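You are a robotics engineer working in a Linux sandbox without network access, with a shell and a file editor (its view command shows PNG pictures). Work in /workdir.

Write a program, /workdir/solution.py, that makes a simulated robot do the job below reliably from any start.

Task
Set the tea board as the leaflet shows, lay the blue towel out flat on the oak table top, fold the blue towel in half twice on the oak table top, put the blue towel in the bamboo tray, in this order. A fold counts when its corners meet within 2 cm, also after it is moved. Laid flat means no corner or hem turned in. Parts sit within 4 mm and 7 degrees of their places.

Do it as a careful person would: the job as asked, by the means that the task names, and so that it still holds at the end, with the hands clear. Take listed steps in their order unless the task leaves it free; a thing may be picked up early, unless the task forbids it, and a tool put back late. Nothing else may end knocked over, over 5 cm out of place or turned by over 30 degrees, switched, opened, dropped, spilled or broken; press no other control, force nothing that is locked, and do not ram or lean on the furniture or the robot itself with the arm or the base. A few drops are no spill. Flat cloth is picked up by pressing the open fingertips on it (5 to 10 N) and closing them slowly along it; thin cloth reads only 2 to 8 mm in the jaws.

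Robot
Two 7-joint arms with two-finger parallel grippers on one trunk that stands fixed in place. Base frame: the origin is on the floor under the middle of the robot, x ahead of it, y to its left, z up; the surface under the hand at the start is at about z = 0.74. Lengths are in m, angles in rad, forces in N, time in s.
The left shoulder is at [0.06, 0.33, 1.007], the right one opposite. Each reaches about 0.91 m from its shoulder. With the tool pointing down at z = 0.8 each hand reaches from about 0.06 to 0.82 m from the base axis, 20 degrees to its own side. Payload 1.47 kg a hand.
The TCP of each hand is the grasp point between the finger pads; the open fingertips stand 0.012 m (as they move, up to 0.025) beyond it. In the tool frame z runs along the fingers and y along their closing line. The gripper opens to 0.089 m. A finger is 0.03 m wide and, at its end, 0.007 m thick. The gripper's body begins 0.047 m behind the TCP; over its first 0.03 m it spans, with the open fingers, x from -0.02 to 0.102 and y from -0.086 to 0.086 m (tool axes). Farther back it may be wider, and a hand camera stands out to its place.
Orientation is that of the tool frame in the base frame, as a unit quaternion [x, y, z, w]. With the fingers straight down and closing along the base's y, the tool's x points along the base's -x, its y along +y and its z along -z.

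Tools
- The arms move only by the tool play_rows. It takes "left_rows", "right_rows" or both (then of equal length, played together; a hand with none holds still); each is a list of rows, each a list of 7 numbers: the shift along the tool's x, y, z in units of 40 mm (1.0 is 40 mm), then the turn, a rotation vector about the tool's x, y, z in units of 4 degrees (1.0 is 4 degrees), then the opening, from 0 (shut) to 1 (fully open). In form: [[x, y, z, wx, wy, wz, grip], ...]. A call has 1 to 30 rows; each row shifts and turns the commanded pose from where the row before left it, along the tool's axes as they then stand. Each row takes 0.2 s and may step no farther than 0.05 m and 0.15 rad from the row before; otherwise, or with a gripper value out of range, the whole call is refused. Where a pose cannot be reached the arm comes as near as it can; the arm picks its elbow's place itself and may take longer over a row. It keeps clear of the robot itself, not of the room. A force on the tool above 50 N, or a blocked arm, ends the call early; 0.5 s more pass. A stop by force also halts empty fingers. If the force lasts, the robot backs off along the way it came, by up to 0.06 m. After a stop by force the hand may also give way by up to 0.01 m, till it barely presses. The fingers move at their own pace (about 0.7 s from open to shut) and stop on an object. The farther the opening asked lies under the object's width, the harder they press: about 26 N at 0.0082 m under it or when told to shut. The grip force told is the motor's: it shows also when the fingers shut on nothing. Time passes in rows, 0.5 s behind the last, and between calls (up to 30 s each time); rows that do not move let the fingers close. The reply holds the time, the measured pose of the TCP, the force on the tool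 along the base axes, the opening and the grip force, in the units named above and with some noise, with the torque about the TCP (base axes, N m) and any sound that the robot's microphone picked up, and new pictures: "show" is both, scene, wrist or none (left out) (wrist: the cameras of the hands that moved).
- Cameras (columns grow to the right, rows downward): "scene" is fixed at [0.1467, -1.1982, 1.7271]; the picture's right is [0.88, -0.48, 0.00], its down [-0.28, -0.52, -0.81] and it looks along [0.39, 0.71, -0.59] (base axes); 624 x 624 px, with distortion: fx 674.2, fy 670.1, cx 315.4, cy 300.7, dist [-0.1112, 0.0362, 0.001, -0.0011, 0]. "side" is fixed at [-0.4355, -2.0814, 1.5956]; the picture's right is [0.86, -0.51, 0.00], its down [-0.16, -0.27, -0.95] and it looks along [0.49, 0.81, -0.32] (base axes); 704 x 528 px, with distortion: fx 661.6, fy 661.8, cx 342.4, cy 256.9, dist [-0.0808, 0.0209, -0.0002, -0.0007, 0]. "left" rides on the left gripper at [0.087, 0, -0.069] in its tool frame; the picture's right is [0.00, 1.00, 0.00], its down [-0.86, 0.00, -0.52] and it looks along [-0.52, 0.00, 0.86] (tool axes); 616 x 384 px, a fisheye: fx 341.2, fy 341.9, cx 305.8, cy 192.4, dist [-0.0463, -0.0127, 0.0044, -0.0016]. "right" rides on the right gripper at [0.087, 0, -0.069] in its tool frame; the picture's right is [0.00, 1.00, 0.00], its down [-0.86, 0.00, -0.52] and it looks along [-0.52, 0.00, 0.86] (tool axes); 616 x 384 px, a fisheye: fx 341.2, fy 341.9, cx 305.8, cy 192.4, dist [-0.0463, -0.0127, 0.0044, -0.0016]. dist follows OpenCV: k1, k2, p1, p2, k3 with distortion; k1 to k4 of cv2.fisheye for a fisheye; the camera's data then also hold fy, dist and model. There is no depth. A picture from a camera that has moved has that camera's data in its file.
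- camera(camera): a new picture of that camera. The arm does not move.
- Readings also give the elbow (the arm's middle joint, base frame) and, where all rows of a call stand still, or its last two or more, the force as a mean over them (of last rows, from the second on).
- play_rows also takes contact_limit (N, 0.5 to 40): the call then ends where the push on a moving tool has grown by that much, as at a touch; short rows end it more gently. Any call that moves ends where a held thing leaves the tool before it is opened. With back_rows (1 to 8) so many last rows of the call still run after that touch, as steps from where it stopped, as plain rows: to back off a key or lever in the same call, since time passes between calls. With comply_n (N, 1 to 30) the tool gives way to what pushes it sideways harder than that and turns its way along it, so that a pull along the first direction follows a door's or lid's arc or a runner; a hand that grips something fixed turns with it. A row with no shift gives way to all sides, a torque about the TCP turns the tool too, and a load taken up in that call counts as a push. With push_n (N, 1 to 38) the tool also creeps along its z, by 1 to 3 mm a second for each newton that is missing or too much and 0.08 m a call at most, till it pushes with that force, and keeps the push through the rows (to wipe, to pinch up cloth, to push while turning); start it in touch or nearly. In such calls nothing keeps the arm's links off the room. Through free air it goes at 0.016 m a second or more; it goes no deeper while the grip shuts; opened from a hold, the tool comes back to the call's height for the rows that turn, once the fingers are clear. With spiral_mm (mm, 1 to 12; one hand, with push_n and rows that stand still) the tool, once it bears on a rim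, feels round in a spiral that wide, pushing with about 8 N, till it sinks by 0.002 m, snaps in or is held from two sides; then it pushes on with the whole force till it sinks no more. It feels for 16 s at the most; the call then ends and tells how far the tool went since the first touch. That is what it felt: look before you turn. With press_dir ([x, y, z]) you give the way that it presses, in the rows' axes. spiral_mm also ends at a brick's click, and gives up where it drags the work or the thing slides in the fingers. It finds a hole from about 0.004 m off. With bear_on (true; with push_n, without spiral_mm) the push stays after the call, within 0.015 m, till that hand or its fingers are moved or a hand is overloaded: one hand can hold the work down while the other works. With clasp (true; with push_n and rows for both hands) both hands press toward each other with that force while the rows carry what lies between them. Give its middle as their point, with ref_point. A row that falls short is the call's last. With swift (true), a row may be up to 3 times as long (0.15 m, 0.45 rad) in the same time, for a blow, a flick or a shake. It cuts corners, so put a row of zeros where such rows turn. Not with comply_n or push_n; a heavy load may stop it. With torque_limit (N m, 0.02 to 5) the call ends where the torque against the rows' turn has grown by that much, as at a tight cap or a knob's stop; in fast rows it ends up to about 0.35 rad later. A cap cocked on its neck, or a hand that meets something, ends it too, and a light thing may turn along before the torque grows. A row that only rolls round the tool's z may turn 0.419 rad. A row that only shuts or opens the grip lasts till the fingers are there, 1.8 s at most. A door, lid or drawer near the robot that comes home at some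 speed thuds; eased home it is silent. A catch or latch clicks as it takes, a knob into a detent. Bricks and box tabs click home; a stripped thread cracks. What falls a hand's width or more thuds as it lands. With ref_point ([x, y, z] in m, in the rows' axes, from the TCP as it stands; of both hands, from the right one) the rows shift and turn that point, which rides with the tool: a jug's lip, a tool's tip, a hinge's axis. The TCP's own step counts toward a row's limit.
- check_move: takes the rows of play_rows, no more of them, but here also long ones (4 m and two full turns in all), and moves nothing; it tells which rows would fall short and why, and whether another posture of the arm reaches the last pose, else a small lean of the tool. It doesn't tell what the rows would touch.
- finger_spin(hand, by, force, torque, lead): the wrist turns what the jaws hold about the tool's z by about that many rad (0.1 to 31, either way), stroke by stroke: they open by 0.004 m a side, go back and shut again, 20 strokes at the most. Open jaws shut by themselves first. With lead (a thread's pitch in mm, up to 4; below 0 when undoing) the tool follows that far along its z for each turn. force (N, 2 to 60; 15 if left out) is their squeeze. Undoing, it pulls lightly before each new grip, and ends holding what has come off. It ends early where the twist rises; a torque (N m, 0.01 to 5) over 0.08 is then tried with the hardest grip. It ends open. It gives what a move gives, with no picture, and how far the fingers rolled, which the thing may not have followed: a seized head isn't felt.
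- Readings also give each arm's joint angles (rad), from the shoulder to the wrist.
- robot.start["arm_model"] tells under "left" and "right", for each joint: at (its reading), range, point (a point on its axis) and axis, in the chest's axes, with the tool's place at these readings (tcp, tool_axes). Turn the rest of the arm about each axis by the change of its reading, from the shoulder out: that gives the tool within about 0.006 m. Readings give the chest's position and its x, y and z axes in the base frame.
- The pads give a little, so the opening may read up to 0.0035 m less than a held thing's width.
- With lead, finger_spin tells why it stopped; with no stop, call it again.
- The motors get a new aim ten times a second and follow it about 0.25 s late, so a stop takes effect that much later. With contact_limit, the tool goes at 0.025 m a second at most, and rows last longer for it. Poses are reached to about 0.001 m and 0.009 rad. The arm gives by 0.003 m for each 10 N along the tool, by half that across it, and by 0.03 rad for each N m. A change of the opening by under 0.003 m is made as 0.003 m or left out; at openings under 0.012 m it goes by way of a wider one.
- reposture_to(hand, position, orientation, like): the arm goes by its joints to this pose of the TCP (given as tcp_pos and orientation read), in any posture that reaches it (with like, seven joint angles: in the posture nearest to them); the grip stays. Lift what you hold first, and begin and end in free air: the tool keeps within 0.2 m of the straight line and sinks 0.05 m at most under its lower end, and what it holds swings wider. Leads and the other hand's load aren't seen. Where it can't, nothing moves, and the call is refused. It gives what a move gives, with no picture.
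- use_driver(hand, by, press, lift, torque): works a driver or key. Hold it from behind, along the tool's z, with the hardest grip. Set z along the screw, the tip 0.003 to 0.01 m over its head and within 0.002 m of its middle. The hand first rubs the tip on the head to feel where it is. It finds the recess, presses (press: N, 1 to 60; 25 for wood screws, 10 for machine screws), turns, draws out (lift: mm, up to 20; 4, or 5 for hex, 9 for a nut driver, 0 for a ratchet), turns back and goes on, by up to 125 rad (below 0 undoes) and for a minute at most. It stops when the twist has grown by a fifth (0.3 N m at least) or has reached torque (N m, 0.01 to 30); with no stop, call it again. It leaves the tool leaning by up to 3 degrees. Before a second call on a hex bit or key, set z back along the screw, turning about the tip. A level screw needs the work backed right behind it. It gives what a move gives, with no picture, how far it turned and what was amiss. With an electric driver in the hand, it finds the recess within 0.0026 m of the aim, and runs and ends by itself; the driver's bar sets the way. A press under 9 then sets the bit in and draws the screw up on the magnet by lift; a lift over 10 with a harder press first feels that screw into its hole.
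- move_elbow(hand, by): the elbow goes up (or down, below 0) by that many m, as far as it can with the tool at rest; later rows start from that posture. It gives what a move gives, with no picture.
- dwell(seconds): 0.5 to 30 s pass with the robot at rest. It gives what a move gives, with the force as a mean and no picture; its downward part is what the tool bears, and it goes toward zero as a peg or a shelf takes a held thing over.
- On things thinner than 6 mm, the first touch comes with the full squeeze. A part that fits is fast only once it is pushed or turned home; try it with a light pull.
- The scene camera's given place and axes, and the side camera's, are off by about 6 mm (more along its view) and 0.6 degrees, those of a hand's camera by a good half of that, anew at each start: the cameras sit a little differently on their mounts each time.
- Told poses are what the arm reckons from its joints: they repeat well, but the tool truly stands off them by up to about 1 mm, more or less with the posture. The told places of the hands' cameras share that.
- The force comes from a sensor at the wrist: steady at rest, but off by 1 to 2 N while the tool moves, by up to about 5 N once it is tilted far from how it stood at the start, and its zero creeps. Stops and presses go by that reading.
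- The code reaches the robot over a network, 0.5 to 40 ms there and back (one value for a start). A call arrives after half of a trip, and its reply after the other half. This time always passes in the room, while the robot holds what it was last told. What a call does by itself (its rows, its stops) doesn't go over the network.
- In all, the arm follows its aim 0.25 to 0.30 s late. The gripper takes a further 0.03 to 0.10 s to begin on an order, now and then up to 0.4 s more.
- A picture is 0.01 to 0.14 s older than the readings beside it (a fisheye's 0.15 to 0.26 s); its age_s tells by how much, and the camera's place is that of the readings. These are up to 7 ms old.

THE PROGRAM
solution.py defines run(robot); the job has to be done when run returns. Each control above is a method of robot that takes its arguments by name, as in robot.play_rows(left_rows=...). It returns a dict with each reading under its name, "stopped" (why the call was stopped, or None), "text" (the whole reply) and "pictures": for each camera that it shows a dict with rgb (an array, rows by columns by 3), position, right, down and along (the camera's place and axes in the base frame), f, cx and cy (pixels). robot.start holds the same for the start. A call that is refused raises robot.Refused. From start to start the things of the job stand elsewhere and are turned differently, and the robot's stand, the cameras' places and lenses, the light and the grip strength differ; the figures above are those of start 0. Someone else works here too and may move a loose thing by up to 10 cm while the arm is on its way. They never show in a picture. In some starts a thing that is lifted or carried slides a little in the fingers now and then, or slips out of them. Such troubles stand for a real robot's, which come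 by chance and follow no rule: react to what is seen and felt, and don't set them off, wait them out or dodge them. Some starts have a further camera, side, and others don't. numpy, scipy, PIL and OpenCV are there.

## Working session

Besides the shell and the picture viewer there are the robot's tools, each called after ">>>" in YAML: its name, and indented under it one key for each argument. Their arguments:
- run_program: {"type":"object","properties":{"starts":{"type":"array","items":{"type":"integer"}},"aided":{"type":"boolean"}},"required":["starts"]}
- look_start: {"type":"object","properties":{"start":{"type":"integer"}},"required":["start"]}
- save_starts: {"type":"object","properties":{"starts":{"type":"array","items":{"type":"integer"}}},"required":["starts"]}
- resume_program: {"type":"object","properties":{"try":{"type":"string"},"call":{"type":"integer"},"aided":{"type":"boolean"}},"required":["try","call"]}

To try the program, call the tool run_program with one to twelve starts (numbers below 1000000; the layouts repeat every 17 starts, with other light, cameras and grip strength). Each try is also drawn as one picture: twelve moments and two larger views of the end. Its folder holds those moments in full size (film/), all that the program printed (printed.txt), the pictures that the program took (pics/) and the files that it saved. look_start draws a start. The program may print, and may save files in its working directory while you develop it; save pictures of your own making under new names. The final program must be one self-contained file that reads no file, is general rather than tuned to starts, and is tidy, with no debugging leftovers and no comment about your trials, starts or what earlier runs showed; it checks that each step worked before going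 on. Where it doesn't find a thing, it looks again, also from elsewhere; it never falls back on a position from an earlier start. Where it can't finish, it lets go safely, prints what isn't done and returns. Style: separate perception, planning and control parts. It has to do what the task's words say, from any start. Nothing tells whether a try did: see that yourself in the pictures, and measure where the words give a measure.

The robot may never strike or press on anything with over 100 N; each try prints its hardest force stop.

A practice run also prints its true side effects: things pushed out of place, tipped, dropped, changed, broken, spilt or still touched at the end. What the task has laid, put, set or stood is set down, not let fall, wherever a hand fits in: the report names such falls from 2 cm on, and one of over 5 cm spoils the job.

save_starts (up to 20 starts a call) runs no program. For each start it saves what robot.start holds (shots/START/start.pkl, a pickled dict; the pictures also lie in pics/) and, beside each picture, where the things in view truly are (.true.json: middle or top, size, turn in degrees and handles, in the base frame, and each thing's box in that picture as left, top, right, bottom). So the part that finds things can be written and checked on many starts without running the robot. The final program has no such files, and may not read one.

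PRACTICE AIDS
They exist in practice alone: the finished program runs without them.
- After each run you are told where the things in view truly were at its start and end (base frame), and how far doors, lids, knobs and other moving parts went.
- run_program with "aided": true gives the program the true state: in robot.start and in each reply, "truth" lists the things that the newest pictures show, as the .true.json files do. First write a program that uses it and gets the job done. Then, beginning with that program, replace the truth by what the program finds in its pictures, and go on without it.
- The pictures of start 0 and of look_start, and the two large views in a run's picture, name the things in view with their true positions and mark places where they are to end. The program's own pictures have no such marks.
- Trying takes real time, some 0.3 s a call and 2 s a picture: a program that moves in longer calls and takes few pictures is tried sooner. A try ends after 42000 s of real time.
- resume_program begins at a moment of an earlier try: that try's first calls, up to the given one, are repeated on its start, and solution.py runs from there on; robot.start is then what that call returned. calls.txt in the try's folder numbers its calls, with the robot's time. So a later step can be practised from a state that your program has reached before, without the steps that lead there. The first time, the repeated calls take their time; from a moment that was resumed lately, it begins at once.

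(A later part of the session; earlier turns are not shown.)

```bash
cd /workdir; cat parts/44_cloth_plan.py
```

```text
# ---------------------------------------------------------------- planning: handling the towel

TIP = finger_reach(0.0)
EASY_STRETCH, FULL_STRETCH = 0.6, 0.635


@dataclass
class Hold:
    """Where the fingertips land: one lies depth inward from point, the other an opening behind it.
    With a tilt the hand leans, so that a fingertip beside the cloth bears too."""
    point: np.ndarray
    inward: float
    depth: float
    opening: float
    tilt: float = 0.0

    def pose(self, yaw, z):
        middle = self.point + heading(self.inward) * (self.depth - self.opening / 2)
        pose = Pose(at(middle, z), yaw, heading(self.inward) * self.tilt)
        return pose.shifted(-finger_reach(self.opening) * pose.axes[:, 2])


def edge_hold(point, inward, depth, tilt=0.03):
    return Hold(point, inward, depth, depth + 0.012, tilt)


def middle_hold(point, way, opening):
    return Hold(point, way, opening / 2, opening)


@dataclass
class Lay:
    """A place for cloth of some length, and the way along which the hands drag it there.
    At the end they lean by lean, with the fingers pointing back along the cloth. At first they
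    lean by slant, so that one end of the lower hem touches down before the other."""
    middle: np.ndarray
    way: float
    length: float
    lean: float = 0.0
    merit: float = 0.0
    held: float = 0.028     # of the length, in the jaws
    slant: np.ndarray = field(default_factory=lambda: np.zeros(2))

    SLIDE = 0.075
    LEANS = (0.0, 0.0, 0.0, 0.2, 0.7, 1.0)
    SLANTS = (1.0, 1.0, 1.0, 1.0, 0.5, 0.0)

    def track(self):
        """The way of the fingertips, or of the point between them, with heights over the table.
        It sinks slowly while the lower hem touches down, so that this trails and isn't tucked under."""
        free, last = self.length - self.held, self.length / 2 - self.held
        first = last - free - self.SLIDE
        stops = ((first, free + 0.028), (first + 0.028, free), (first + 0.078, free - 0.012), (first + 0.133, free - 0.032),
                 (last - 0.025, 0.05), (last, 0.014))
        return np.array([at(self.middle + ahead * heading(self.way), height + 0.03 * share * norm(self.slant))
                         for (ahead, height), share in zip(stops, self.SLANTS)])

    def leans(self):
        return [slant * self.slant - share * self.lean * heading(self.way) for share, slant in zip(self.LEANS, self.SLANTS)]

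    def across(self):
        """From the right hand to the left one."""
        side = left_of(heading(self.way))
        return side if side[1] > 0 else -side

    def places(self, hands, stop, z):
        """Where each hand's fingertips are at a stop of the track."""
        half = at(self.across() * (SIDE / 2 - 0.02), 0.0) * (len(hands) == 2)
        return {hand: self.track()[stop] + z * UP + (half if hand == "left" else -half) for hand in hands}


@dataclass
class Grasp:
    """Holds for one hand or both, the yaws to take them at, and how far the hands turn afterward."""
    holds: dict
    yaws: dict
    turn: float
    merit: float


class Surroundings:
    """The bare table that the towel may lie on, and the things that the hands must keep clear of."""

    def __init__(self, table, board, tray, clutter, z):
        self.z = z
        rim, outs = tray.rim(41)
        self.clutter = np.vstack([clutter] + [at(rim + side * 0.003 * outs, z + TRAY_RIM) for side in (-1, 1)])
        self.inland = table.inland()
        on_board = np.all(abs(turned(MAP_GRID - board.middle[:2], -board.yaw)) < BOARD_SIZE / 2, -1)
        free = table.surface() & (self.inland > 0.005) & ~on_board & (tray.beyond(MAP_GRID) > 0.003)
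        self.room = (ndimage.distance_transform_edt(free) - ndimage.distance_transform_edt(~free) - 0.5) * MAP_STEP

    def room_at(self, points):
        """How far points are from anything but bare table."""
        return self.room[map_cells(points)]

    def inland_at(self, points):
        return self.inland[map_cells(points)]


def fingertips_at(hand, place, yaw, lean=(0.0, 0.0)):
    """The pose with the shut fingertips at a place, leaning outward if the arm needs that."""
    outward = unit(place[:2] - SHOULDER[hand][:2])
    for angle in np.arange(0.0, 1.2, 0.05):
        pose = Pose(place, yaw, np.asarray(lean) + outward * angle)
        pose = pose.shifted(-TIP * pose.axes[:, 2])
        if arm_stretch(hand, pose) < EASY_STRETCH + 0.03 * (place[2] < 0.8):
            break
    return pose


def hand_points(pose, opening):
    """Points all over a hand, as clutter for the other one."""
    shares = np.array(list(itertools.product((0, 0.5, 1), (0, 1), (0, 0.5, 1))))
    local = np.vstack([low + shares * (high - low) for low, high in hand_boxes(opening)])
    return pose.p + np.vstack([local, local * [1, -1, 1]]) @ pose.axes.T


def arms_apart(places):
    """How far the right arm stays to the right of the left hand, and the left arm to the left of the right one."""
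    gaps = []
    for hand, side in (("right", 1), ("left", -1)):
        arm, other = places[hand] - SHOULDER[hand][:2], places[OTHER[hand]] - SHOULDER[hand][:2]
        beyond = other @ unit(arm) > norm(arm)
        gaps.append(norm(other - arm) if beyond else side * other @ left_of(unit(arm)))
    return min(gaps)


def plan_lay(around, hands, length, width, ways, lean=0.0):
    """The best place to lay a cloth that hangs from the hands, dragging it along one of the ways.
    With no width, it hangs from a tip. It stays over the table all the while, in case it slips."""
    half, along = length / 2, np.linspace(0, 1, 7)[:, None]
    edge = np.array([[half, 0], [half, width / 2], [-half, width / 2], [-half, 0]] if width else
                    [[half, 0], [half, 0.03], [-0.3 * half, 0.11], [-half, 0.02]])
    shape = np.vstack([a + along * (b - a) for a, b in zip(edge, edge[1:])])
    shape = np.vstack([shape, shape * [1, -1], shape * [1, 0]])
    slid = shape[shape[:, 0] < -0.9 * half] - [Lay.SLIDE, 0.0]
    middles = MAP_GRID[::2][around.room[::2] > 0.07]
    lays = []
    for way in ways if len(middles) else ():
        hung = middles[:, None] + turned(slid, way)
        room = np.hstack([around.room_at(middles[:, None] + turned(shape, way)), around.room_at(hung) + 0.03])
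        merit = (-10 * np.mean(np.maximum(0.05 - room, 0) ** 2, 1) / 0.05 - 4 * np.maximum(0.008 - room.min(1), 0)
                 - np.maximum(0.05 - around.inland_at(hung).min(1), 0))
        lay = Lay(np.zeros(2), way, length)
        for stop, limit, swing in ((0, 0.66 - 0.5 * (length - SIDE), 0.0), (-1, 0.67, 0.2 * lean)):
            for hand, place in lay.places(hands, stop, 0.0).items():
                reach = np.linalg.norm(middles + place[:2] + swing * heading(way) - SHOULDER[hand][:2], axis=1)
                merit -= np.maximum(reach - limit, 0.22 + swing - reach).clip(0) + 0.02 * reach / len(hands)
        best = int(np.argmax(merit))
        lays.append(Lay(middles[best], way, length, lean, merit[best] - 0.02 * abs(math.sin(way)) * (len(hands) == 2)))
    return max(lays, key=lambda lay: lay.merit, default=None)


def plan_grasp(holds, around, yaws_now, turn=0.0, lay=None):
    """The best yaws for holds, such that the hands still fit when they have turned by turn and
    stand at the end of the lay. The merit is the least room; None if there is none."""
    def options(hand):
        hold, found = holds[hand], []
        for yaw in wrap(hold.inward + math.pi / 2, math.pi) + math.pi * np.arange(-3, 4):
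            first = last = hold.pose(yaw, around.z)
            if lay:
                last = fingertips_at(hand, lay.places(holds, -1, around.z)[hand], yaw + turn, lay.leans()[-1])
            if all(allowed_yaw(hand, pose.p, pose.yaw) == pose.yaw for pose in (first, last)):
                room = min(3 * hand_room(first, hold.opening, around.clutter) - 0.009,
                           3 * hand_room(last, 0.035, around.clutter) - 0.009, FULL_STRETCH - arm_stretch(hand, first))
                found.append((first, last, room))
        return found

    best = None
    for choice in itertools.product(*map(options, holds)):
        room = min(0.03, *(room for _, _, room in choice))
        if len(choice) == 2:
            opening = max(hold.opening for hold in holds.values())
            room = min(room, *(hand_room(choice[0][k], opening, hand_points(choice[1][k], opening)) - 0.012 for k in (0, 1)))
        yaws = {hand: first.yaw for hand, (first, _, _) in zip(holds, choice)}
        merit = room - 0.0005 * sum(abs(yaws[hand] - yaws_now[hand]) for hand in holds)
        if room > 0 and (best is None or merit > best.merit):
            best = Grasp(holds, yaws, turn, merit)
    return best


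# ---------------------------------------------------------------- planning: spreading the towel

def hold_at(cloth, index, depth):
    index %= len(cloth.outline)
    return edge_hold(cloth.outline[index], angle_of(cloth.inward[index]), depth)


def corner_holds(cloth, corner, side, depth):
    """Holds on one side of a corner (0 is the counterclockwise one), each with its worth."""
    for inset, worth in ((0.018, 1.0), (0.032, 0.8)):
        place = corner.point + (inset + 0.8 * corner.missing) * corner.sides[side]
        point = cloth.outline[np.argmin(np.linalg.norm(cloth.outline - place, axis=1))]
        yield edge_hold(point, angle_of(corner.sides[side]) + (math.pi / 2, -math.pi / 2)[side], depth), worth


def hold_pairs(cloth, depth):
    """Pairs of holds as (worth, hold, hold, whether both are at corners). Hung from the two ends
    of a hem the towel comes flat; from a corner and another place it shows that corner's neighbour."""
    def is_direct(first, last):
        way = cloth.stretch(first, last)
        return len(way) * cloth.PACE < 1.15 * norm(cloth.outline[way[0]] - cloth.outline[way[-1]]) + 0.02

    straight = np.exp(-(ndimage.maximum_filter1d(abs(cloth.bends(7)), 11, mode="wrap") / 0.7) ** 2)
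    for a, b in itertools.permutations(cloth.corners, 2):
        apart, direct = norm(a.point - b.point), is_direct(a.index, b.index)
        if 0.14 < apart < SIDE + 0.02:
            worth = a.chance * b.chance * (1.0 if direct else 0.55) * min(1.0, 0.2 + 3 * apart)
            for (first, x), (second, y) in itertools.product(corner_holds(cloth, a, 0, depth), corner_holds(cloth, b, 1, depth)):
                yield worth * x * y, first, second, direct and apart > SIDE - 0.04
    for corner, side in itertools.product(cloth.corners, (0, 1)):
        for index in range(0, len(cloth.outline), 6):
            ends = (corner.index, index) if side == 0 else (index, corner.index)
            way, apart = cloth.stretch(*ends), norm(cloth.outline[index] - corner.point)
            if 0.14 < apart < SIDE and len(way) < 0.55 * len(cloth.outline):
                on_hem = cloth.hem[way].mean() * cloth.hem[index] * is_direct(*ends)
                worth = (corner.chance * straight[index] * (0.08 + 0.14 * cloth.level[index] + 1.5 * apart * on_hem)
                         * min(1.0, 0.3 / (len(way) * cloth.PACE)))
                for first, x in corner_holds(cloth, corner, side, depth):
                    yield worth * x, first, hold_at(cloth, index, depth), False


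def plan_two_hand_spread(cloth, around, yaws_now, depth):
    """A grasp and a lay that drags the cloth after the hands without turning it over; or None."""
    lays, best, best_worth = {}, None, 0.015
    for worth, a, b, whole_hem in sorted(hold_pairs(cloth, depth), key=lambda pair: -pair[0])[:150]:
        for right, left in ((a, b), (b, a)):
            across = left.point - right.point
            if worth <= best_worth or unit(across)[1] < -0.35 or arms_apart({"left": left.point, "right": right.point}) < 0.13:
                continue
            way = 0.0 if (cloth.middle - right.point) @ left_of(across) > 0 else math.pi
            if (way, whole_hem) not in lays:
                lays[way, whole_hem] = plan_lay(around, list(SHOULDER), SIDE if whole_hem else SIDE + 0.04, SIDE,
                                                way + np.radians(np.arange(-20, 21, 5)))
            lay = lays[way, whole_hem]
            if lay is None:
                continue
            turn = wrap(angle_of(lay.across()) - angle_of(across))
            grasp = plan_grasp({"right": right, "left": left}, around, yaws_now, turn, lay)
            merit = grasp and worth * (0.85 + 5 * grasp.merit) * (1 - 0.1 * abs(turn)) * math.exp(2 * lay.merit)
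            if grasp and merit > best_worth:
                best, best_worth = (grasp, lay), merit
    return best


def plan_turn(hand, hold, facing, lay, around, yaws_now):
    """A grasp for one hand, which then turns what faces one way into the way of the lay; or None."""
    turn = wrap(lay.way - facing)
    grasps = [plan_grasp({hand: hold}, around, yaws_now, choice, lay) for choice in (turn, turn - math.copysign(2 * math.pi, turn))]
    return max(filter(None, grasps), key=lambda grasp: grasp.merit - 0.003 * abs(grasp.turn), default=None)


def best_plan(plans):
    return max((plan for plan in plans if plan[0]), default=None,
               key=lambda plan: plan[0].merit + plan[1].merit - 0.004 * abs(plan[0].turn))


def plan_tip_lay(around, hand):
    return plan_lay(around, [hand], 1.3 * SIDE, 0.0, np.radians(np.arange(0, 360, 15)))


def plan_hanging(holds, around, yaws_now, middle):
    """A grasp for one hand at the worthiest hold that it can take, and a lay; or None."""
    lays = {hand: plan_tip_lay(around, hand) for hand in SHOULDER}
    for _, hold in sorted(holds, key=lambda entry: -entry[0]):
        plan = best_plan((plan_turn(hand, hold, angle_of(hold.point - middle), lay, around, yaws_now), lay)
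                         for hand, lay in lays.items() if lay)
        if plan:
            return plan
    return None


def plan_one_hand_spread(cloth, around, yaws_now, depth):
    """Like plan_two_hand_spread, for one hand: hung from one tip, all of the cloth comes loose."""
    holds = [(worth * (0.2 + corner.chance + max(0.0, corner.sides[0] @ corner.sides[1])), hold)
             for corner in cloth.corners for side in (0, 1) for hold, worth in corner_holds(cloth, corner, side, depth)]
    holds += [(0.1 * cloth.level[index], hold_at(cloth, index, depth)) for index in range(0, len(cloth.outline), 12)]
    return plan_hanging(holds, around, yaws_now, cloth.middle)


def plan_unfold(cloth, around, yaws_now, opening):
    """The same for a towel that lies in layers: a small pinch on top of them takes only the uppermost."""
    holds = [(corner.chance, middle_hold(corner.point + 0.042 * unit(corner.sides.sum(0)), angle_of(side), opening))
             for corner in cloth.corners for side in corner.sides]
    holds += [(0.0, middle_hold(cloth.middle + 0.01 * way, angle_of(way), opening)) for way in spokes(6)]
    return plan_hanging(holds, around, yaws_now, cloth.middle)


def plan_strokes(frame, creases):
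    """Where to smooth an open towel: across the creases (place and way) that pinches have left,
    and out along the diagonal at other corners that look short. Each stroke comes with its crease."""
    strokes = []
    for corner, gap, after, before in zip(frame.corners, frame.gaps, np.roll(frame.corners, -1, 0), np.roll(frame.corners, 1, 0)):
        sides = np.array([unit(after - corner), unit(before - corner)])
        crease = next((crease for crease in creases if norm(crease[0] - corner) < 0.07), None)
        creases = [other for other in creases if other is not crease]
        if crease and gap < 0.012:
            inward, along = sides if abs(sides[0] @ heading(crease[1])) > 0.7 else sides[::-1]
            strokes.insert(0, (middle_hold(corner + 0.036 * inward + 0.016 * along, angle_of(inward), STROKE[0]), crease))
        elif gap > 0.006:
            strokes.append((middle_hold(corner + 0.048 * unit(sides.sum(0)), angle_of(sides.sum(0)), STROKE[1]), crease))
    return [(middle_hold(crease[0] + 0.02 * heading(crease[1]), crease[1], STROKE[0]), crease) for crease in creases] + strokes


STROKE = [0.066, 0.08]


def plan_stroke(stroke, around, yaws_now):
    grasps = [plan_grasp({hand: stroke}, around, yaws_now) for hand in SHOULDER]
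    return max(filter(None, grasps), default=None,
               key=lambda grasp: grasp.merit - 0.05 * norm(stroke.point - SHOULDER[next(iter(grasp.holds))][:2]))


# ---------------------------------------------------------------- planning: folding and stowing
# The towel is folded by pinching up its middle line: the halves hang side by side and are laid down together.

FOLD_LEAN = 0.6


def plan_first_fold(cloth, around, yaws_now, opening):
    """A grasp on both ends of a middle line of the flat towel, and a lay; or None."""
    lay = plan_lay(around, list(SHOULDER), SIDE / 2, SIDE, np.radians(np.arange(-20, 21, 5)), FOLD_LEAN)
    plans = []
    for edge in (0, 1) if lay else ():
        lines = [cloth.frame.between(edge, share) for share in (0.085, 0.915)]
        right, left = sorted((middle_hold(cloth.halfway(a, b), angle_of(b - a), opening) for a, b in lines),
                             key=lambda hold: hold.point[1])
        if arms_apart({"left": left.point, "right": right.point}) > 0.13:
            turn = wrap(angle_of(lay.across()) - angle_of(left.point - right.point))
            plans.append((plan_grasp({"right": right, "left": left}, around, yaws_now, turn, lay), lay))
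    return best_plan(plans)


@dataclass
class Wall:
    """A side of the tray: the middle of its outer foot, and the way from there into the tray.
    The folded towel's spine is rested on it, so that a finger gets under all four layers."""
    foot: np.ndarray
    way: float

    SHORT = 0.05            # how far before the wall the fold is laid flat
    HELD = 0.021            # how much of the spine is in the jaws
    SCOOP_LEAN, SCOOP_OPENING = 0.7, 0.06

    def places(self, *stops):
        """Places by how far they are past the wall and over the table."""
        return np.array([at(self.foot + past * heading(self.way), height) for past, height in stops])

    def lean(self, angle):
        return -angle * heading(self.way)

    def lay(self, slant=np.zeros(2)):
        return Lay(self.foot - (self.SHORT + SIDE / 4) * heading(self.way), self.way, SIDE / 2, FOLD_LEAN, 0.0, self.HELD, slant)

    def way_onto(self):
        """The fingertips' way from the end of the lay onto the rim."""
        return self.places((-0.03, TRAY_RIM + 0.014), (0.0, TRAY_RIM + 0.014), (0.005, TRAY_RIM + 0.008))

    def way_in(self):
        """The fingertips' way from the rim to where the towel lies in the middle of the tray."""
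        end = TRAY_HALF + 0.005 + SIDE / 4 - self.HELD
        return self.places((0.02, 0.05), (end - 0.025, 0.05), (end, TRAY_FLOOR + 0.016))

    def scoop_pose(self, tip, yaw, opening):
        """The leaning hand with the inner edge of its lower fingertip at a place."""
        pose = Pose(tip, yaw, self.lean(self.SCOOP_LEAN))
        across = at(-heading(self.way) * math.cos(self.SCOOP_LEAN), math.sin(self.SCOOP_LEAN))
        return pose.shifted(opening / 2 * across - finger_reach(opening) * pose.axes[:, 2])

    def way_under(self):
        """The lower fingertip's way down into the tray, under the spine and up with it."""
        return self.places((0.065, 0.07), (0.052, 0.022), (0.05, 0.013), (0.022, 0.013), (0.012, 0.02), (0.005, 0.029))


def tray_walls(tray):
    return [Wall(tray.middle - (TRAY_HALF + 0.0025) * heading(way), way) for way in tray.yaw + np.arange(4) * math.pi / 2]


def wall_merit(wall, hand, around):
    """Zero if there is room to lay the towel before a wall, and the arm reaches all the way."""
    lay = wall.lay()
    shape = turned(plane_grid((-SIDE / 4 - 0.03, -SIDE / 4), (SIDE / 4, SIDE / 4 + 0.001), SIDE / 12).reshape(-1, 2), wall.way)
    room = min(around.room_at(lay.middle + shape).min() - 0.008, around.room_at(lay.track()[1]) + 0.02,
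               around.inland_at(lay.track()[0]) - 0.03)
    reaches = [norm(place[:2] + swing * heading(wall.way) - SHOULDER[hand][:2])
               for place, swing in ((lay.track()[0], 0.0), (wall.foot, 0.16), (wall.way_in()[-1], 0.13))]
    return 4 * min(room, 0.0) + min(0.0, 0.68 - max(reaches)) + min(0.0, min(reaches) - 0.27)


def plan_second_fold(cloth, spine, around, yaws_now, tray, holds, slant):
    """Two grasps for one hand across the middle of the once folded towel, a lay and the wall that
    it leads to; or None. The first fold is the edge that faces the way spine. There both layers
    must rise together, so the first grasp raises a ridge from there, and the second one takes it."""
    frame = cloth.frame
    edge = (frame.facing(spine) + 3) % 4
    lines = [frame.between(edge, 1 - inset / frame.sides[edge]) for inset, _ in holds]
    ridge, hold = (middle_hold(cloth.halfway(a, b), angle_of(b - a), opening) for (a, b), (_, opening) in zip(lines, holds))
    plans = []
    for wall, hand, side in itertools.product(tray_walls(tray), SHOULDER, (0.0, math.pi)):
        merit = wall_merit(wall, hand, around)
        grasp = merit > -0.15 and plan_turn(hand, hold, hold.inward + side, wall.lay(), around, yaws_now)
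        first = grasp and plan_grasp({hand: ridge}, around, grasp.yaws)
        if first:
            lay = wall.lay(slant * turned(unit(hold.point - ridge.point), grasp.turn))
            plans.append((grasp, replace(lay, merit=merit + first.merit), first, wall))
    return best_plan(plans)
```

```bash
cd /workdir; cat parts/75_cloth_hands.py parts/80_towel.py
```

```text
# ---------------------------------------------------------------- control: hands on the towel

class ClothHands:
    """Pinches the towel with one hand or two, moves it by the fingertips and lets go of it."""

    EMPTY = 0.0007          # jaws that close to less than this hold nothing
    FIRM = 0.0013           # and to less than this, too little
    ASIDE = 0.22            # how far outward a hand waits that has nothing to do

    def __init__(self, station):
        self.station, self.arms, self.z = station, station.arms, station.z
        self.hands = []

    def tips(self, hand):
        pose = self.arms.pose(hand)
        return pose.p + TIP * pose.axes[:, 2]

    def middle(self):
        return np.mean([self.tips(hand) for hand in self.hands], axis=0)

    def yaws(self):
        return {hand: self.arms.pose(hand).yaw for hand in SHOULDER}

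    def holding(self):
        return [hand for hand in self.hands if self.arms.opening(hand) > self.EMPTY]

    def approach(self, grasp, shut=False):
        """Brings the hands over their holds; a hand that has none gets out of the way."""
        poses = {hand: hold.pose(grasp.yaws[hand], self.z).shifted(0.07 * UP) for hand, hold in grasp.holds.items()}
        openings = {hand: 0.0 if shut else hold.opening for hand, hold in grasp.holds.items()}
        if len(poses) == 1:
            other = OTHER[next(iter(poses))]
            return self.station.travel({**poses, other: self.station.home(other, self.ASIDE)}, openings, rest=1, ceiling=0.15)
        across = poses["left"].p - poses["right"].p
        more = unit(across) * max(0.0, 0.26 - norm(across)) / 2 + 0.055 * UP
        wide = {"left": poses["left"].shifted(more), "right": poses["right"].shifted(more * [-1, -1, 1])}
        return self.station.travel(wide, openings, ceiling=0.15) and \
            self.arms.move({hand: [pose] for hand, pose in poses.items()}, speed=0.15, rest=1)

    def touch_down(self, poses):
        """Lowers the hands to poses in which the fingertips would be on the table; False if something is in the way."""
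        self.hands = list(poses)
        if not self.arms.move({hand: [pose.shifted(0.028 * UP)] for hand, pose in poses.items()}, speed=0.12):
            return False
        self.arms.move({hand: [pose.shifted(0.004 * UP)] for hand, pose in poses.items()}, speed=0.025, contact_limit=8)
        return all(self.arms.pose(hand).p[2] < pose.p[2] + 0.018 for hand, pose in poses.items())

    def pinch(self, grasp):
        """Presses the open fingertips down and shuts them slowly; True if every hand has cloth."""
        if not self.touch_down({hand: hold.pose(grasp.yaws[hand], self.z) for hand, hold in grasp.holds.items()}):
            return False
        hold = max(grasp.holds.values(), key=lambda hold: hold.opening)
        self.arms.move({hand: [self.arms.pose(hand)] for hand in self.hands}, rest=3, push_n=7)
        self.arms.jaws(dict.fromkeys(self.hands, 0.0), rows=round(hold.opening / 0.0068), before=2, after=1, push_n=7)
        return all(self.FIRM < self.arms.opening(hand) and self.tips(hand)[2] < self.z + 0.018 for hand in self.hands)

    def shift_grip(self, grasp, height):
        """Lets go of a pinched ridge, which stays standing, and takes it at another place, with
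        the fingertips at some height over the table."""
        (hand, hold), = grasp.holds.items()
        pose = hold.pose(grasp.yaws[hand], self.z)
        self.arms.jaws({hand: 0.025}, rows=2, shift=0.004 * UP)
        self.arms.go(hand, self.arms.pose(hand).shifted(0.04 * UP), speed=0.1)
        if not height:
            return self.arms.go(hand, pose.shifted(0.045 * UP), opening=hold.opening, speed=0.1, rest=1) and self.pinch(grasp)
        return (self.arms.go(hand, pose.shifted(0.045 * UP), opening=hold.opening, speed=0.1, rest=1)
                and self.arms.go(hand, pose.shifted(height * UP), speed=0.05)
                and self.arms.jaws({hand: 0.0}, rows=6, after=2) and self.arms.opening(hand) > self.FIRM)

    def scoop(self, hand, wall):
        """Slips the lower finger under the spine that rests on a wall, and shuts the upper one on it."""
        self.hands, yaw = [hand], self.arms.pose(hand).yaw
        way = wall.way_under() + self.z * UP
        poses = [wall.scoop_pose(tip, yaw, wall.SCOOP_OPENING) for tip in way]
        return (self.arms.go(hand, poses[1], speed=0.08) and self.arms.go(hand, *poses[2:], speed=0.025, contact_limit=6)
                and self.arms.jaws({hand: 0.0}, rows=7, after=2, shift=wall.scoop_pose(way[-1], yaw, 0.004).p - poses[-1].p)
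                and self.arms.opening(hand) > self.FIRM)

    def smooth(self, grasp):
        """Presses the shut fingertips on the cloth and opens them, which draws out a crease."""
        (hand, hold), = grasp.holds.items()
        if self.touch_down({hand: middle_hold(hold.point, hold.inward, 0.0).pose(grasp.yaws[hand], self.z)}):
            self.arms.jaws({hand: hold.opening}, rows=round(hold.opening / 0.008), before=3, after=1, push_n=5)
        self.arms.go(hand, self.arms.pose(hand).shifted(0.06 * UP), speed=0.1)
        self.hands = []

    def carry(self, way, turns=None, leans=None, slack=0.0, speed=0.2, **options):
        """Takes the point between the fingertips along a way; turns and leans, if given, are the
        hands' at each stop. True if it got there with the cloth in all hands."""
        paths = {}
        for hand in self.hands:
            offset, yaw = (self.tips(hand) - self.middle())[:2], self.arms.pose(hand).yaw
            paths[hand] = [fingertips_at(hand, place + at(turned(offset - slack / 2 * unit(offset), turn), 0.0), yaw + turn, lean)
                           for place, turn, lean in zip(way, turns or [0.0] * len(way), leans or [(0, 0)] * len(way))]
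        return self.arms.move(paths, speed=speed, **options) and self.holding() == self.hands

    def stretch(self, most):
        """Draws the hands apart until the cloth is taut."""
        apart = norm(self.tips("left") - self.tips("right"))
        if apart < most - 0.004:
            self.carry([self.middle()], slack=apart - most, speed=0.014, contact_limit=2.5)

    def hang(self, lay, turn, speed):
        """Lifts the cloth and turns it on the way to the start of the lay."""
        start, first = self.middle(), lay.track()[0] + self.z * UP
        high = at(lay.middle if lay.length > 0.75 * SIDE else start, first[2])
        rise = [start + 0.04 * UP, at((2 * start + high) / 3, self.z + 0.62 * (high[2] - self.z)), high]
        shares = (0.25, 0.5, 0.75, 1.0)
        return self.carry(rise + [high + share * (first - high) for share in shares],
                          [0, 0, 0] + [share * turn for share in shares], [(0, 0)] * 6 + [lay.slant],
                          slack=0.003, speed=speed, rest=2)

    def lay_down(self, lay, speed):
        return self.carry(lay.track() + self.z * UP, leans=lay.leans(), slack=0.004, speed=speed, rest=1)

    def set_down(self, place):
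        """Brings held cloth down on the table as it comes, as near to a place as the arms allow."""
        for share in (1.0, 0.5, 0.0):
            here = self.middle()
            over = here + share * (at(place, min(here[2], self.z + 0.22)) - here)
            if here[2] > self.z + 0.035 and self.holding():
                self.hands = self.holding()
                self.carry([over, at(over, self.z + 0.025)], speed=0.12)

    def let_go(self, way=None):
        """Opens the jaws and lifts them, drawing them off the cloth along a way."""
        away = np.zeros(2) if way is None else heading(way)
        self.arms.jaws(dict.fromkeys(self.hands, 0.05 if way is None else 0.03), rows=2)
        poses = {hand: self.arms.pose(hand) for hand in self.hands}
        self.arms.move({hand: [fingertips_at(hand, self.tips(hand) + by, pose.yaw, pose.lean)
                               for by in (at(0.03 * away, 0.018), at(0.035 * away, 0.07))]
                        for hand, pose in poses.items()}, speed=0.1)
        self.hands = []

# ---------------------------------------------------------------- the job: the towel

class Towel:
    """Spreads the towel, folds it twice and lays it in the tray. The right hand does the looking."""

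    LOOKOUTS = ((0.42, 0.16), (0.4, -0.2), (0.3, 0.2), (0.55, 0.1), (0.45, -0.45))
    SPREADS = 40

    def __init__(self, station, tea):
        self.station, self.arms, self.tea, self.z = station, station.arms, tea, station.z
        self.hands = ClothHands(station)
        self.tray = self.around = None
        self.place = tea.towel[:, :2].mean(0) if len(tea.towel) else np.array(self.LOOKOUTS[0])
        self.creases, self.spines = [], []
        self.misses = 0

    # -- looking

    def view_of(self, place):
        """A picture from high over a place, with the left hand out of it."""
        bearing = angle_of(place - SHOULDER["right"][:2])
        reach = min(norm(place - SHOULDER["right"][:2]) - 0.07, 0.6)
        pose = looking_at(at(SHOULDER["right"][:2] + reach * heading(bearing), self.z), 0.45, bearing - math.pi, 0.6)
        aside = np.array([0.36, np.clip(place[1] + 0.36, 0.45, 0.65), self.z + 0.28])
        self.station.travel({"right": pose, "left": Pose(aside, allowed_yaw("left", aside, self.arms.pose("left").yaw))},
                            {"right": MAX_OPENING}, rest=2, ceiling=0.15)
        view = self.station.view("right")
        self.station.table.add(view, self.z)
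        return view

    def find_tray(self):
        for place in ([] if self.tray is None else [self.tray.middle]) + [np.array(place) for place in self.LOOKOUTS]:
            found = find_tray(self.view_of(place), self.z)
            if found:
                self.tray = found
                return
        raise Unfinished("the tray was not found")

    def look(self):
        """The towel as it lies now; the tray and the free room are brought up to date as well."""
        lookouts = iter(self.LOOKOUTS)
        for _ in range(len(self.LOOKOUTS) + 3):
            view = self.view_of(self.place)
            cloth = Cloth(view, self.z, self.place)
            moved, self.place = norm(cloth.middle - self.place), cloth.middle
            if cloth.whole or (cloth.found and moved < 0.02):
                break
            if not cloth.found:
                self.place = np.array(next(lookouts, self.LOOKOUTS[0]))
        if not cloth.found:
            raise Unfinished("the towel was not found")
        if self.tray is None or fit_tray(view, self.tray, self.z).quality < 0.6:
            self.tray = find_tray(view, self.z) or self.tray
        if self.tray is None:
            self.find_tray()
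        self.station.table.add_under(cloth.grid[cloth.mask][::5])
        self.tea.towel = np.zeros((0, 3))
        self.around = Surroundings(self.station.table, self.tea.board, self.tray, self.tea.clutter(), self.z)
        return cloth

    # -- handling

    def wider(self):
        """A pinch that has missed is tried again with the jaws a little wider."""
        return 0.007 * (self.misses % 3)

    def still_there(self, grasp, cloth):
        """Whether the hands, over their holds, see the towel where it was."""
        radius, leeway = (0.14 if cloth.frame else 0.045), (0.008 if cloth.is_open() else 0.018)
        return all(cloth.moved(self.station.view(hand), hold.point, radius, self.z) < leeway for hand, hold in grasp.holds.items())

    def take(self, grasp, cloth):
        if self.hands.approach(grasp) and self.still_there(grasp, cloth):
            if self.hands.pinch(grasp):
                self.misses = 0
                return True
            self.hands.let_go()
            self.creases += [(hold.point, hold.inward) for hold in grasp.holds.values()]
        self.misses += 1
        return False

    def hang_and_lay(self, grasp, lay, speed, taut=False):
        """Lays the held towel down. True if it went as planned; if not, it is still put on the table."""
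        hands = self.hands
        done = hands.hang(lay, grasp.turn, speed)
        if done and taut:
            hands.stretch(SIDE - 0.02)
        done = done and hands.holding() == hands.hands and hands.lay_down(lay, speed)
        if len(hands.holding()) == 1 < len(hands.hands):
            hands.hands = hands.holding()
            empty = OTHER[hands.hands[0]]
            self.station.travel({empty: self.station.home(empty, hands.ASIDE)})
            if hands.middle()[2] > self.z + 0.2:
                lay = plan_tip_lay(self.around, hands.hands[0]) or lay
                hands.lay_down(lay, speed)
        hands.set_down(lay.middle)
        self.creases = [(hands.tips(hand)[:2], lay.way + math.pi) for hand in hands.hands]
        self.place = lay.middle
        hands.let_go(lay.way)
        return done

    def smooth(self, cloth):
        """Makes one stroke, as that may shift the towel; False if there is none to make."""
        for stroke, crease in plan_strokes(cloth.frame, self.creases):
            self.creases = [other for other in self.creases if other is not crease]
            grasp = plan_stroke(stroke, self.around, self.hands.yaws())
            if grasp and self.hands.approach(grasp, shut=True):
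                self.hands.smooth(grasp)
                return True
        return False

    # -- the steps

    def spread(self, cloth, folded):
        """Hangs the towel from what can be taken of it and lays it down again until it lies open,
        then smooths it."""
        best, stalled, strokes, leeway = 0.0, 0, 0, 0.0075
        others = itertools.cycle((plan_one_hand_spread, plan_unfold))
        for _ in range(self.SPREADS):
            if cloth.is_flat(leeway) and not self.creases:
                return cloth
            if cloth.is_open() and strokes < 5 and self.smooth(cloth):
                strokes += 1
            else:
                if not self.misses:
                    stalled = 0 if cloth.area > best + 0.004 or cloth.area > 0.8 * SIDE ** 2 else stalled + 1
                    best = max(best, cloth.area)
                planners = [plan_two_hand_spread, plan_one_hand_spread, plan_unfold]
                if folded or stalled >= 2 or self.misses >= 3:
                    planners, best, stalled = [plan_unfold if folded else next(others)] + planners, 0.0, 0
                plans = (planner(cloth, self.around, self.hands.yaws(), self.DEPTH + self.wider()) for planner in planners)
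                plan = next(filter(None, plans), None)
                if plan is None:
                    raise Unfinished("the towel lies where it cannot be taken")
                if self.take(plan[0], cloth):
                    self.hang_and_lay(*plan, speed=0.2, taut=len(plan[0].holds) == 2)
                    strokes, folded, leeway = 0, False, min(0.0105, leeway + 0.001 * cloth.is_open())
            cloth = self.look()
        raise Unfinished("the towel did not come flat")

    DEPTH = 0.036
    OPENINGS = [0.06, 0.07, 0.045]
    INSET = 0.045
    EDGES = staticmethod(lambda spines: [spines[-1] + math.pi])
    TILT = 0.09

    def first_fold(self, cloth):
        return plan_first_fold(cloth, self.around, self.hands.yaws(), self.OPENINGS[0] + self.wider())

    def second_fold(self, cloth):
        return plan_second_fold(cloth, self.spines[0], self.around, self.hands.yaws(), self.OPENINGS[1] + self.wider(), self.tray, self.INSET)

    def stow(self, cloth):
        return plan_stow(cloth, self.EDGES(self.spines), self.around, self.hands.yaws(), self.OPENINGS[2] + self.wider(), self.tray, self.TILT)

    def advance(self, cloth, planner, pinned=False):
        """Takes the towel as planned and lays it down. Returns whether it did, and the towel as it lies then."""
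        for _ in range(3):
            plan = cloth.frame and planner(cloth)
            if not plan:
                break
            if self.take(plan[0], cloth, pinned):
                self.spines = [spine + plan[0].turn for spine in self.spines] + [plan[1].way]
                return self.hang_and_lay(*plan, speed=0.11), self.look()
            cloth = self.look()
        return False, cloth
```

```bash
cd /workdir; cat dev/exp17.py; cat dev/exp13.py; cat dev/wrap.py; cat build.sh
```

```text
RUN = int(os.getcwd().split('/')[-1].split('_')[0]) if os.getcwd().split('/')[-1][:3].isdigit() else 0
def snap(st, hand, tag):
    st.view(hand); print('   SNAP', tag, sorted(_glob.glob('pics/*.png'))[-1], st.arms.opening(hand), towel_text(st.robot))
def spread_of(spy):
    C = np.array(spy.towel()['own_corners']); return np.linalg.norm(C[:, None] - C, axis=-1).max()
def trial(towel, spy, cloth, holds, hover, slant):
    st, H, A, z = towel.station, towel.hands, towel.arms, towel.z
    grasp, lay, first, wall = plan_second_fold(cloth, 0.0, towel.around, H.yaws(), towel.tray, holds, slant)
    hand = next(iter(grasp.holds)); print('PLAN', hand, grasp.yaws, grasp.turn, lay, wall)
    H.approach(first); H.pinch(first)
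    print('shift', H.shift_grip(grasp, hover)); snap(st, hand, 'pinched')
    H.hang(lay, grasp.turn, 0.11); snap(st, hand, 'hung')
    H.lay_down(lay, 0.11); snap(st, hand, 'laid')
    H.carry(wall.way_onto() + z * UP, leans=[wall.lean(FOLD_LEAN)] * 3, speed=0.08, rest=1); snap(st, hand, 'onrim')
    yaw = A.pose(hand).yaw
    H.let_go(lay.way); snap(st, hand, 'released')
    towel.place = wall.foot - 0.05 * heading(wall.way); cloth = towel.look(); snap(st, 'right', 'look')
    over = wall.scoop_pose(wall.way_under()[0] + z * UP, yaw, wall.SCOOP_OPENING)
    st.travel({hand: over, OTHER[hand]: st.home(OTHER[hand], H.ASIDE)}, {hand: wall.SCOOP_OPENING}, rest=1, ceiling=0.15); snap(st, hand, 'over')
    print('scoop', H.scoop(hand, wall)); snap(st, hand, 'shut')
    H.carry(wall.way_in() + z * UP, leans=[wall.lean(a) for a in (0.7, 0.6, 0.5)], speed=0.08, rest=1); snap(st, hand, 'in')
    H.let_go(lay.way); snap(st, hand, 'done')
    towel.place = towel.tray.middle; cloth = towel.look(); snap(st, 'right', 'look')
VARIANTS = [([(0.018, 0.062), (0.075, 0.05)], 0.006, 0.2)]
def run(robot):
    spy = Spy(robot)
    st, tea, towel = load_state('/workdir/runs/019_start167/state/62.pkl', spy); spy.cloth = True; watch(towel, spy)
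    try:
        v = VARIANTS[(RUN - 27) % len(VARIANTS)]; print('VARIANT', v)
        trial(towel, spy, towel.look(), *v)
    except Exception as e:
        print(traceback.format_exc()); builtins.print('FAILED', repr(e))
    print('real', time.time() - T0)
def run(robot):
    spy = Spy(robot); st = Station(spy); spy.station = st
    tea = TeaSet(st)
    try:
        if 'mock' in os.getcwd(): MOCK_TEA(tea)
        else: tea.run()
        print('RESULT', tea_errors(spy.truth), 'real', time.time() - T0)
        spy.cloth = True
        towel = Towel(st, tea); watch(towel, spy)
        look = towel.look
        def limited():
            if time.time() - T0 > 5400: raise Unfinished('time')
            return look()
        towel.look = limited
        cloth = towel.look()
        for rnd in range(2 if 'mock' in os.getcwd() else 4):
            k = START // 17 + rnd
            towel.OPENINGS = [0.06, [0.07, 0.06][k // 2 % 2], [0.045, 0.045, 0.045, 0.035][k % 4]]
            towel.INSET = [0.045, 0.035, 0.045][k % 3]
            towel.EDGES = [lambda s: [s[-1] + math.pi], lambda s: [s[-1]], lambda s: [s[0] + math.pi], lambda s: [s[-1] + math.pi]][k % 4]
            print('VARIANT', towel.OPENINGS, towel.INSET, ['E2', 'spine2', 'E1', 'E2'][k % 4])
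            cloth = finish(towel, spy, towel.spread(cloth, rnd > 0))
            if time.time() - T0 > 4400: break
    except Exception as e:
        print(traceback.format_exc() if not isinstance(e, Unfinished) else ''); print('FAILED', repr(e))
    print('real', time.time() - T0)

import os, time, json, pickle, glob as _glob, traceback, builtins
T0 = time.time()
START = int(os.getcwd().split('start')[-1].split('_')[0]) if 'start' in os.getcwd() else -1
np.set_printoptions(suppress=True, precision=4, linewidth=200)
def print(*a):
    with open('log.txt', 'a') as f: builtins.print(*a, file=f)
class Spy:
    def __init__(s, robot):
        s.r = robot; s.start = robot.start; s.Refused = robot.Refused; s.n = 0; s.last = robot.start; s.truth = robot.start.get('truth'); s.station = None; s.cloth = False
    def __getattr__(s, name):
        def call(**kw):
            s.n += 1
            r = getattr(s.r, name)(**kw)
            if r.get('truth'): s.truth = r['truth']
            who = [f.name for f in traceback.extract_stack()[:-1] if f.name not in ('call', 'play', 'move', 'go', '<module>', 'run', '<listcomp>')][-3:]
            if name == 'camera' and kw['camera'] in ('scene', 'side'):
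                pass
            elif name == 'camera':
                f = sorted(_glob.glob('pics/*.png'))[-1]
                h = kw['camera']
                json.dump({'opening': s.last.get(h + '_opening'), 'tcp': s.last.get(h + '_tcp_pos'), 'quat': s.last.get(h + '_orientation'), 'truth': r.get('truth'), 'who': who, 'call': s.n,
                           'mount': list(s.station.mounts[h]) if s.station and h in s.station.mounts else None, 'z': s.station.z if s.station else 0.74}, open(f[:-4] + '.meta', 'w'))
                with open('trace.txt', 'a') as o: o.write('%d camera %s %s\n' % (s.n, f, '/'.join(who)))
            elif 'time' in r:
                s.last = r
                line = '%d t=%.1f real=%.0f %s %s' % (s.n, r['time'], time.time() - T0, '/'.join(who), (r['stopped'] or '')[:110])
                for h in ('left', 'right'):
                    if h + '_rows' in kw or kw.get('hand') == h:
                        line += ' | %s %s F%s op%.4f M%s ff%.0f q %s' % (h[0], r[h + '_tcp_pos'], r[h + '_force'], r[h + '_opening'], r[h + '_moment'], r[h + '_finger_force'], ' '.join('%.1f' % q for q in r[h + '_joint angles']))
                extra = [l for l in r['text'].split('\n') if not l.startswith(('left_', 'right_', 'chest', 'time', 'left joints', 'right joints', 'stopped'))]
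                if extra and name != 'move_elbow': line += ' !! ' + ' '.join(extra)[:200]
                t = s.towel()
                if t and s.cloth: line += '\n        towel %s open %.2f top %.3f' % (t['own_corners'], t['lies_open'], t['top_z'])
                with open('trace.txt', 'a') as o: o.write(line + '\n')
            return r
        return call
    def towel(s):
        for t in s.truth or []:
            if 'towel' in t['name']: return t
def tea_errors(truth):
    get = lambda n: [t for t in truth if t['name'] == n]
    if not get('tea board'): return 'no board'
    b = get('tea board')[0]; B = Board(at(b['centre'][:2], 0.74), math.radians(b['yaw'])); out = []
    for n in ('clay teapot', 'tea infuser', 'teapot lid'):
        for t in get(n): out.append('%s %.1f z%.3f t%s' % (n[-3:], 1000 * norm(np.array(t['centre'][:2]) - B.point(POT_SEAT)[:2]), t['foot_top_z'][0], t['tilt']) + (' yaw%d' % np.degrees(wrap(math.radians(t['yaw'] - b['yaw']))) if 'clay' in n else ''))
    for t in get('tea cup'): out.append('cup %.1f z%.3f t%s' % (1000 * min(norm(np.array(t['centre'][:2]) - B.point(s)[:2]) for s in CUP_SEATS), t['foot_top_z'][0], t['tilt']))
    return ' | '.join(out)
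def save_state(towel, spy):
    st, tea = towel.station, towel.tea
    os.makedirs('state', exist_ok=True)
    pickle.dump({'mounts': st.mounts, 'top': st.table.top, 'seen': st.table.seen, 'oak': st.table.oak, 'other': st.table.other, 'creases': towel.creases, 'spines': towel.spines, 'yaw': dict(st.arms.yaw), 'grip': dict(st.arms.grip), 'board': (tea.board.middle, tea.board.yaw),
                 'placed': [(t.kind.name, t.foot, t.spout) for t in tea.placed], 'tray': towel.tray and (towel.tray.middle, towel.tray.yaw), 'place': towel.place,
                 'last': {k: v for k, v in spy.last.items() if k not in ('pictures', 'truth')}}, open('state/%d.pkl' % spy.n, 'wb'))
def load_state(path, spy):
    d = pickle.load(open(path, 'rb')); spy.start = spy.last = {**d['last'], **{k: v for k, v in spy.start.items() if k != 'stopped'}}
    st = Station(spy); spy.station = st; tea = TeaSet(st)
    st.mounts = d['mounts']; st.table.top, st.table.seen = d['top'], d['seen']; st.arms.yaw, st.arms.grip = d['yaw'], d['grip']
    tea.board = Board(*d['board']); tea.placed = [Thing({k.name: k for k in (POT, INFUSER, LID, CUP)}[n], f, 1.0, s) for n, f, s in d['placed']]
    towel = Towel(st, tea); towel.tray = d['tray'] and Tray(*d['tray']); towel.place = d['place']
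    st.table.oak, st.table.other = d.get('oak', d['top'] * 1.0), d.get('other', (d['seen'] & ~d['top']) * 1.0); towel.creases = d.get('creases', []); towel.spines = d.get('spines', [])
    return st, tea, towel
def towel_text(spy):
    t = spy.towel()
    if not t: return 'no truth'
    C = np.array(t['own_corners']); d = lambda i, j: 1000 * norm(C[i] - C[j])
    return 'open %.2f top %.3f  d01 %.0f d12 %.0f d23 %.0f d30 %.0f d02 %.0f d13 %.0f %s' % (t['lies_open'], t['top_z'], d(0, 1), d(1, 2), d(2, 3), d(3, 0), d(0, 2), d(1, 3), C.round(3).tolist())
def watch(towel, spy):
    look, take, H = towel.look, towel.take, towel.hands
    def looked():
        c = look(); save_state(towel, spy); F = c.frame
        print('LOOK call %d t %.0f real %.0f area %.2f whole %d open %d flat %d %s |' % (spy.n, spy.last['time'], time.time() - T0, c.area / SIDE ** 2, c.whole, c.is_open(), c.is_flat(),
              'sides %s gaps %s rag %.0f' % (np.round(F.sides * 1000).astype(int), np.round(F.gaps * 1000).astype(int), F.ragged * 1000) if F else ''), towel_text(spy))
        return c
    def taken(grasp, cloth, *a):
        ok = take(grasp, cloth, *a)
        print('  TAKE', ok, 'turn %.2f merit %.3f' % (grasp.turn, grasp.merit), {h: (k.point.round(3).tolist(), round(math.degrees(k.inward)), round(float(grasp.yaws[h]), 2), towel.arms.opening(h)) for h, k in grasp.holds.items()})
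        return ok
    def logged(obj, name, text):
        f = getattr(obj, name)
        def g(*a, **kw):
            r = f(*a, **kw); print('   ', name, r, text(*a)); return r
        setattr(obj, name, g)
    towel.look, towel.take = looked, taken
    logged(H, 'smooth', lambda g: '%s %s' % ({h: (k.point.round(3).tolist(), round(math.degrees(k.inward))) for h, k in g.holds.items()}, towel_text(spy)))
    logged(H, 'hang', lambda lay, *a: 'lay %s way %d merit %.3f %s' % (lay.middle.round(3), math.degrees(lay.way), lay.merit, towel_text(spy)))
    logged(H, 'lay_down', lambda *a: towel_text(spy))
    logged(H, 'pinch', lambda *a: '')
    logged(towel, 'still_there', lambda *a: '')
def finish(towel, spy, cloth, first=0, last=3):
    if first == 0: towel.spines = []
    for name, step, size in (('FOLD1', towel.first_fold, (SIDE, SIDE / 2)), ('FOLD2', towel.second_fold, (SIDE / 2, SIDE / 2)), ('STOWED', towel.stow, (SIDE / 2, SIDE / 2)))[first:last]:
        ok, cloth = towel.advance(cloth, step, name == 'STOWED')
        print(name, ok, 'call', spy.n, 'misfit %.1f' % (1000 * cloth.misfit(*size)), towel_text(spy))
        if not ok or not cloth.frame: break
    return cloth
#!/bin/bash
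# usage: build.sh dev/expN.py
cd /workdir && cat parts/*.py dev/wrap.py "$@" > solution.py && python3 -c "import ast;ast.parse(open('solution.py').read())" && wc -l solution.py
```

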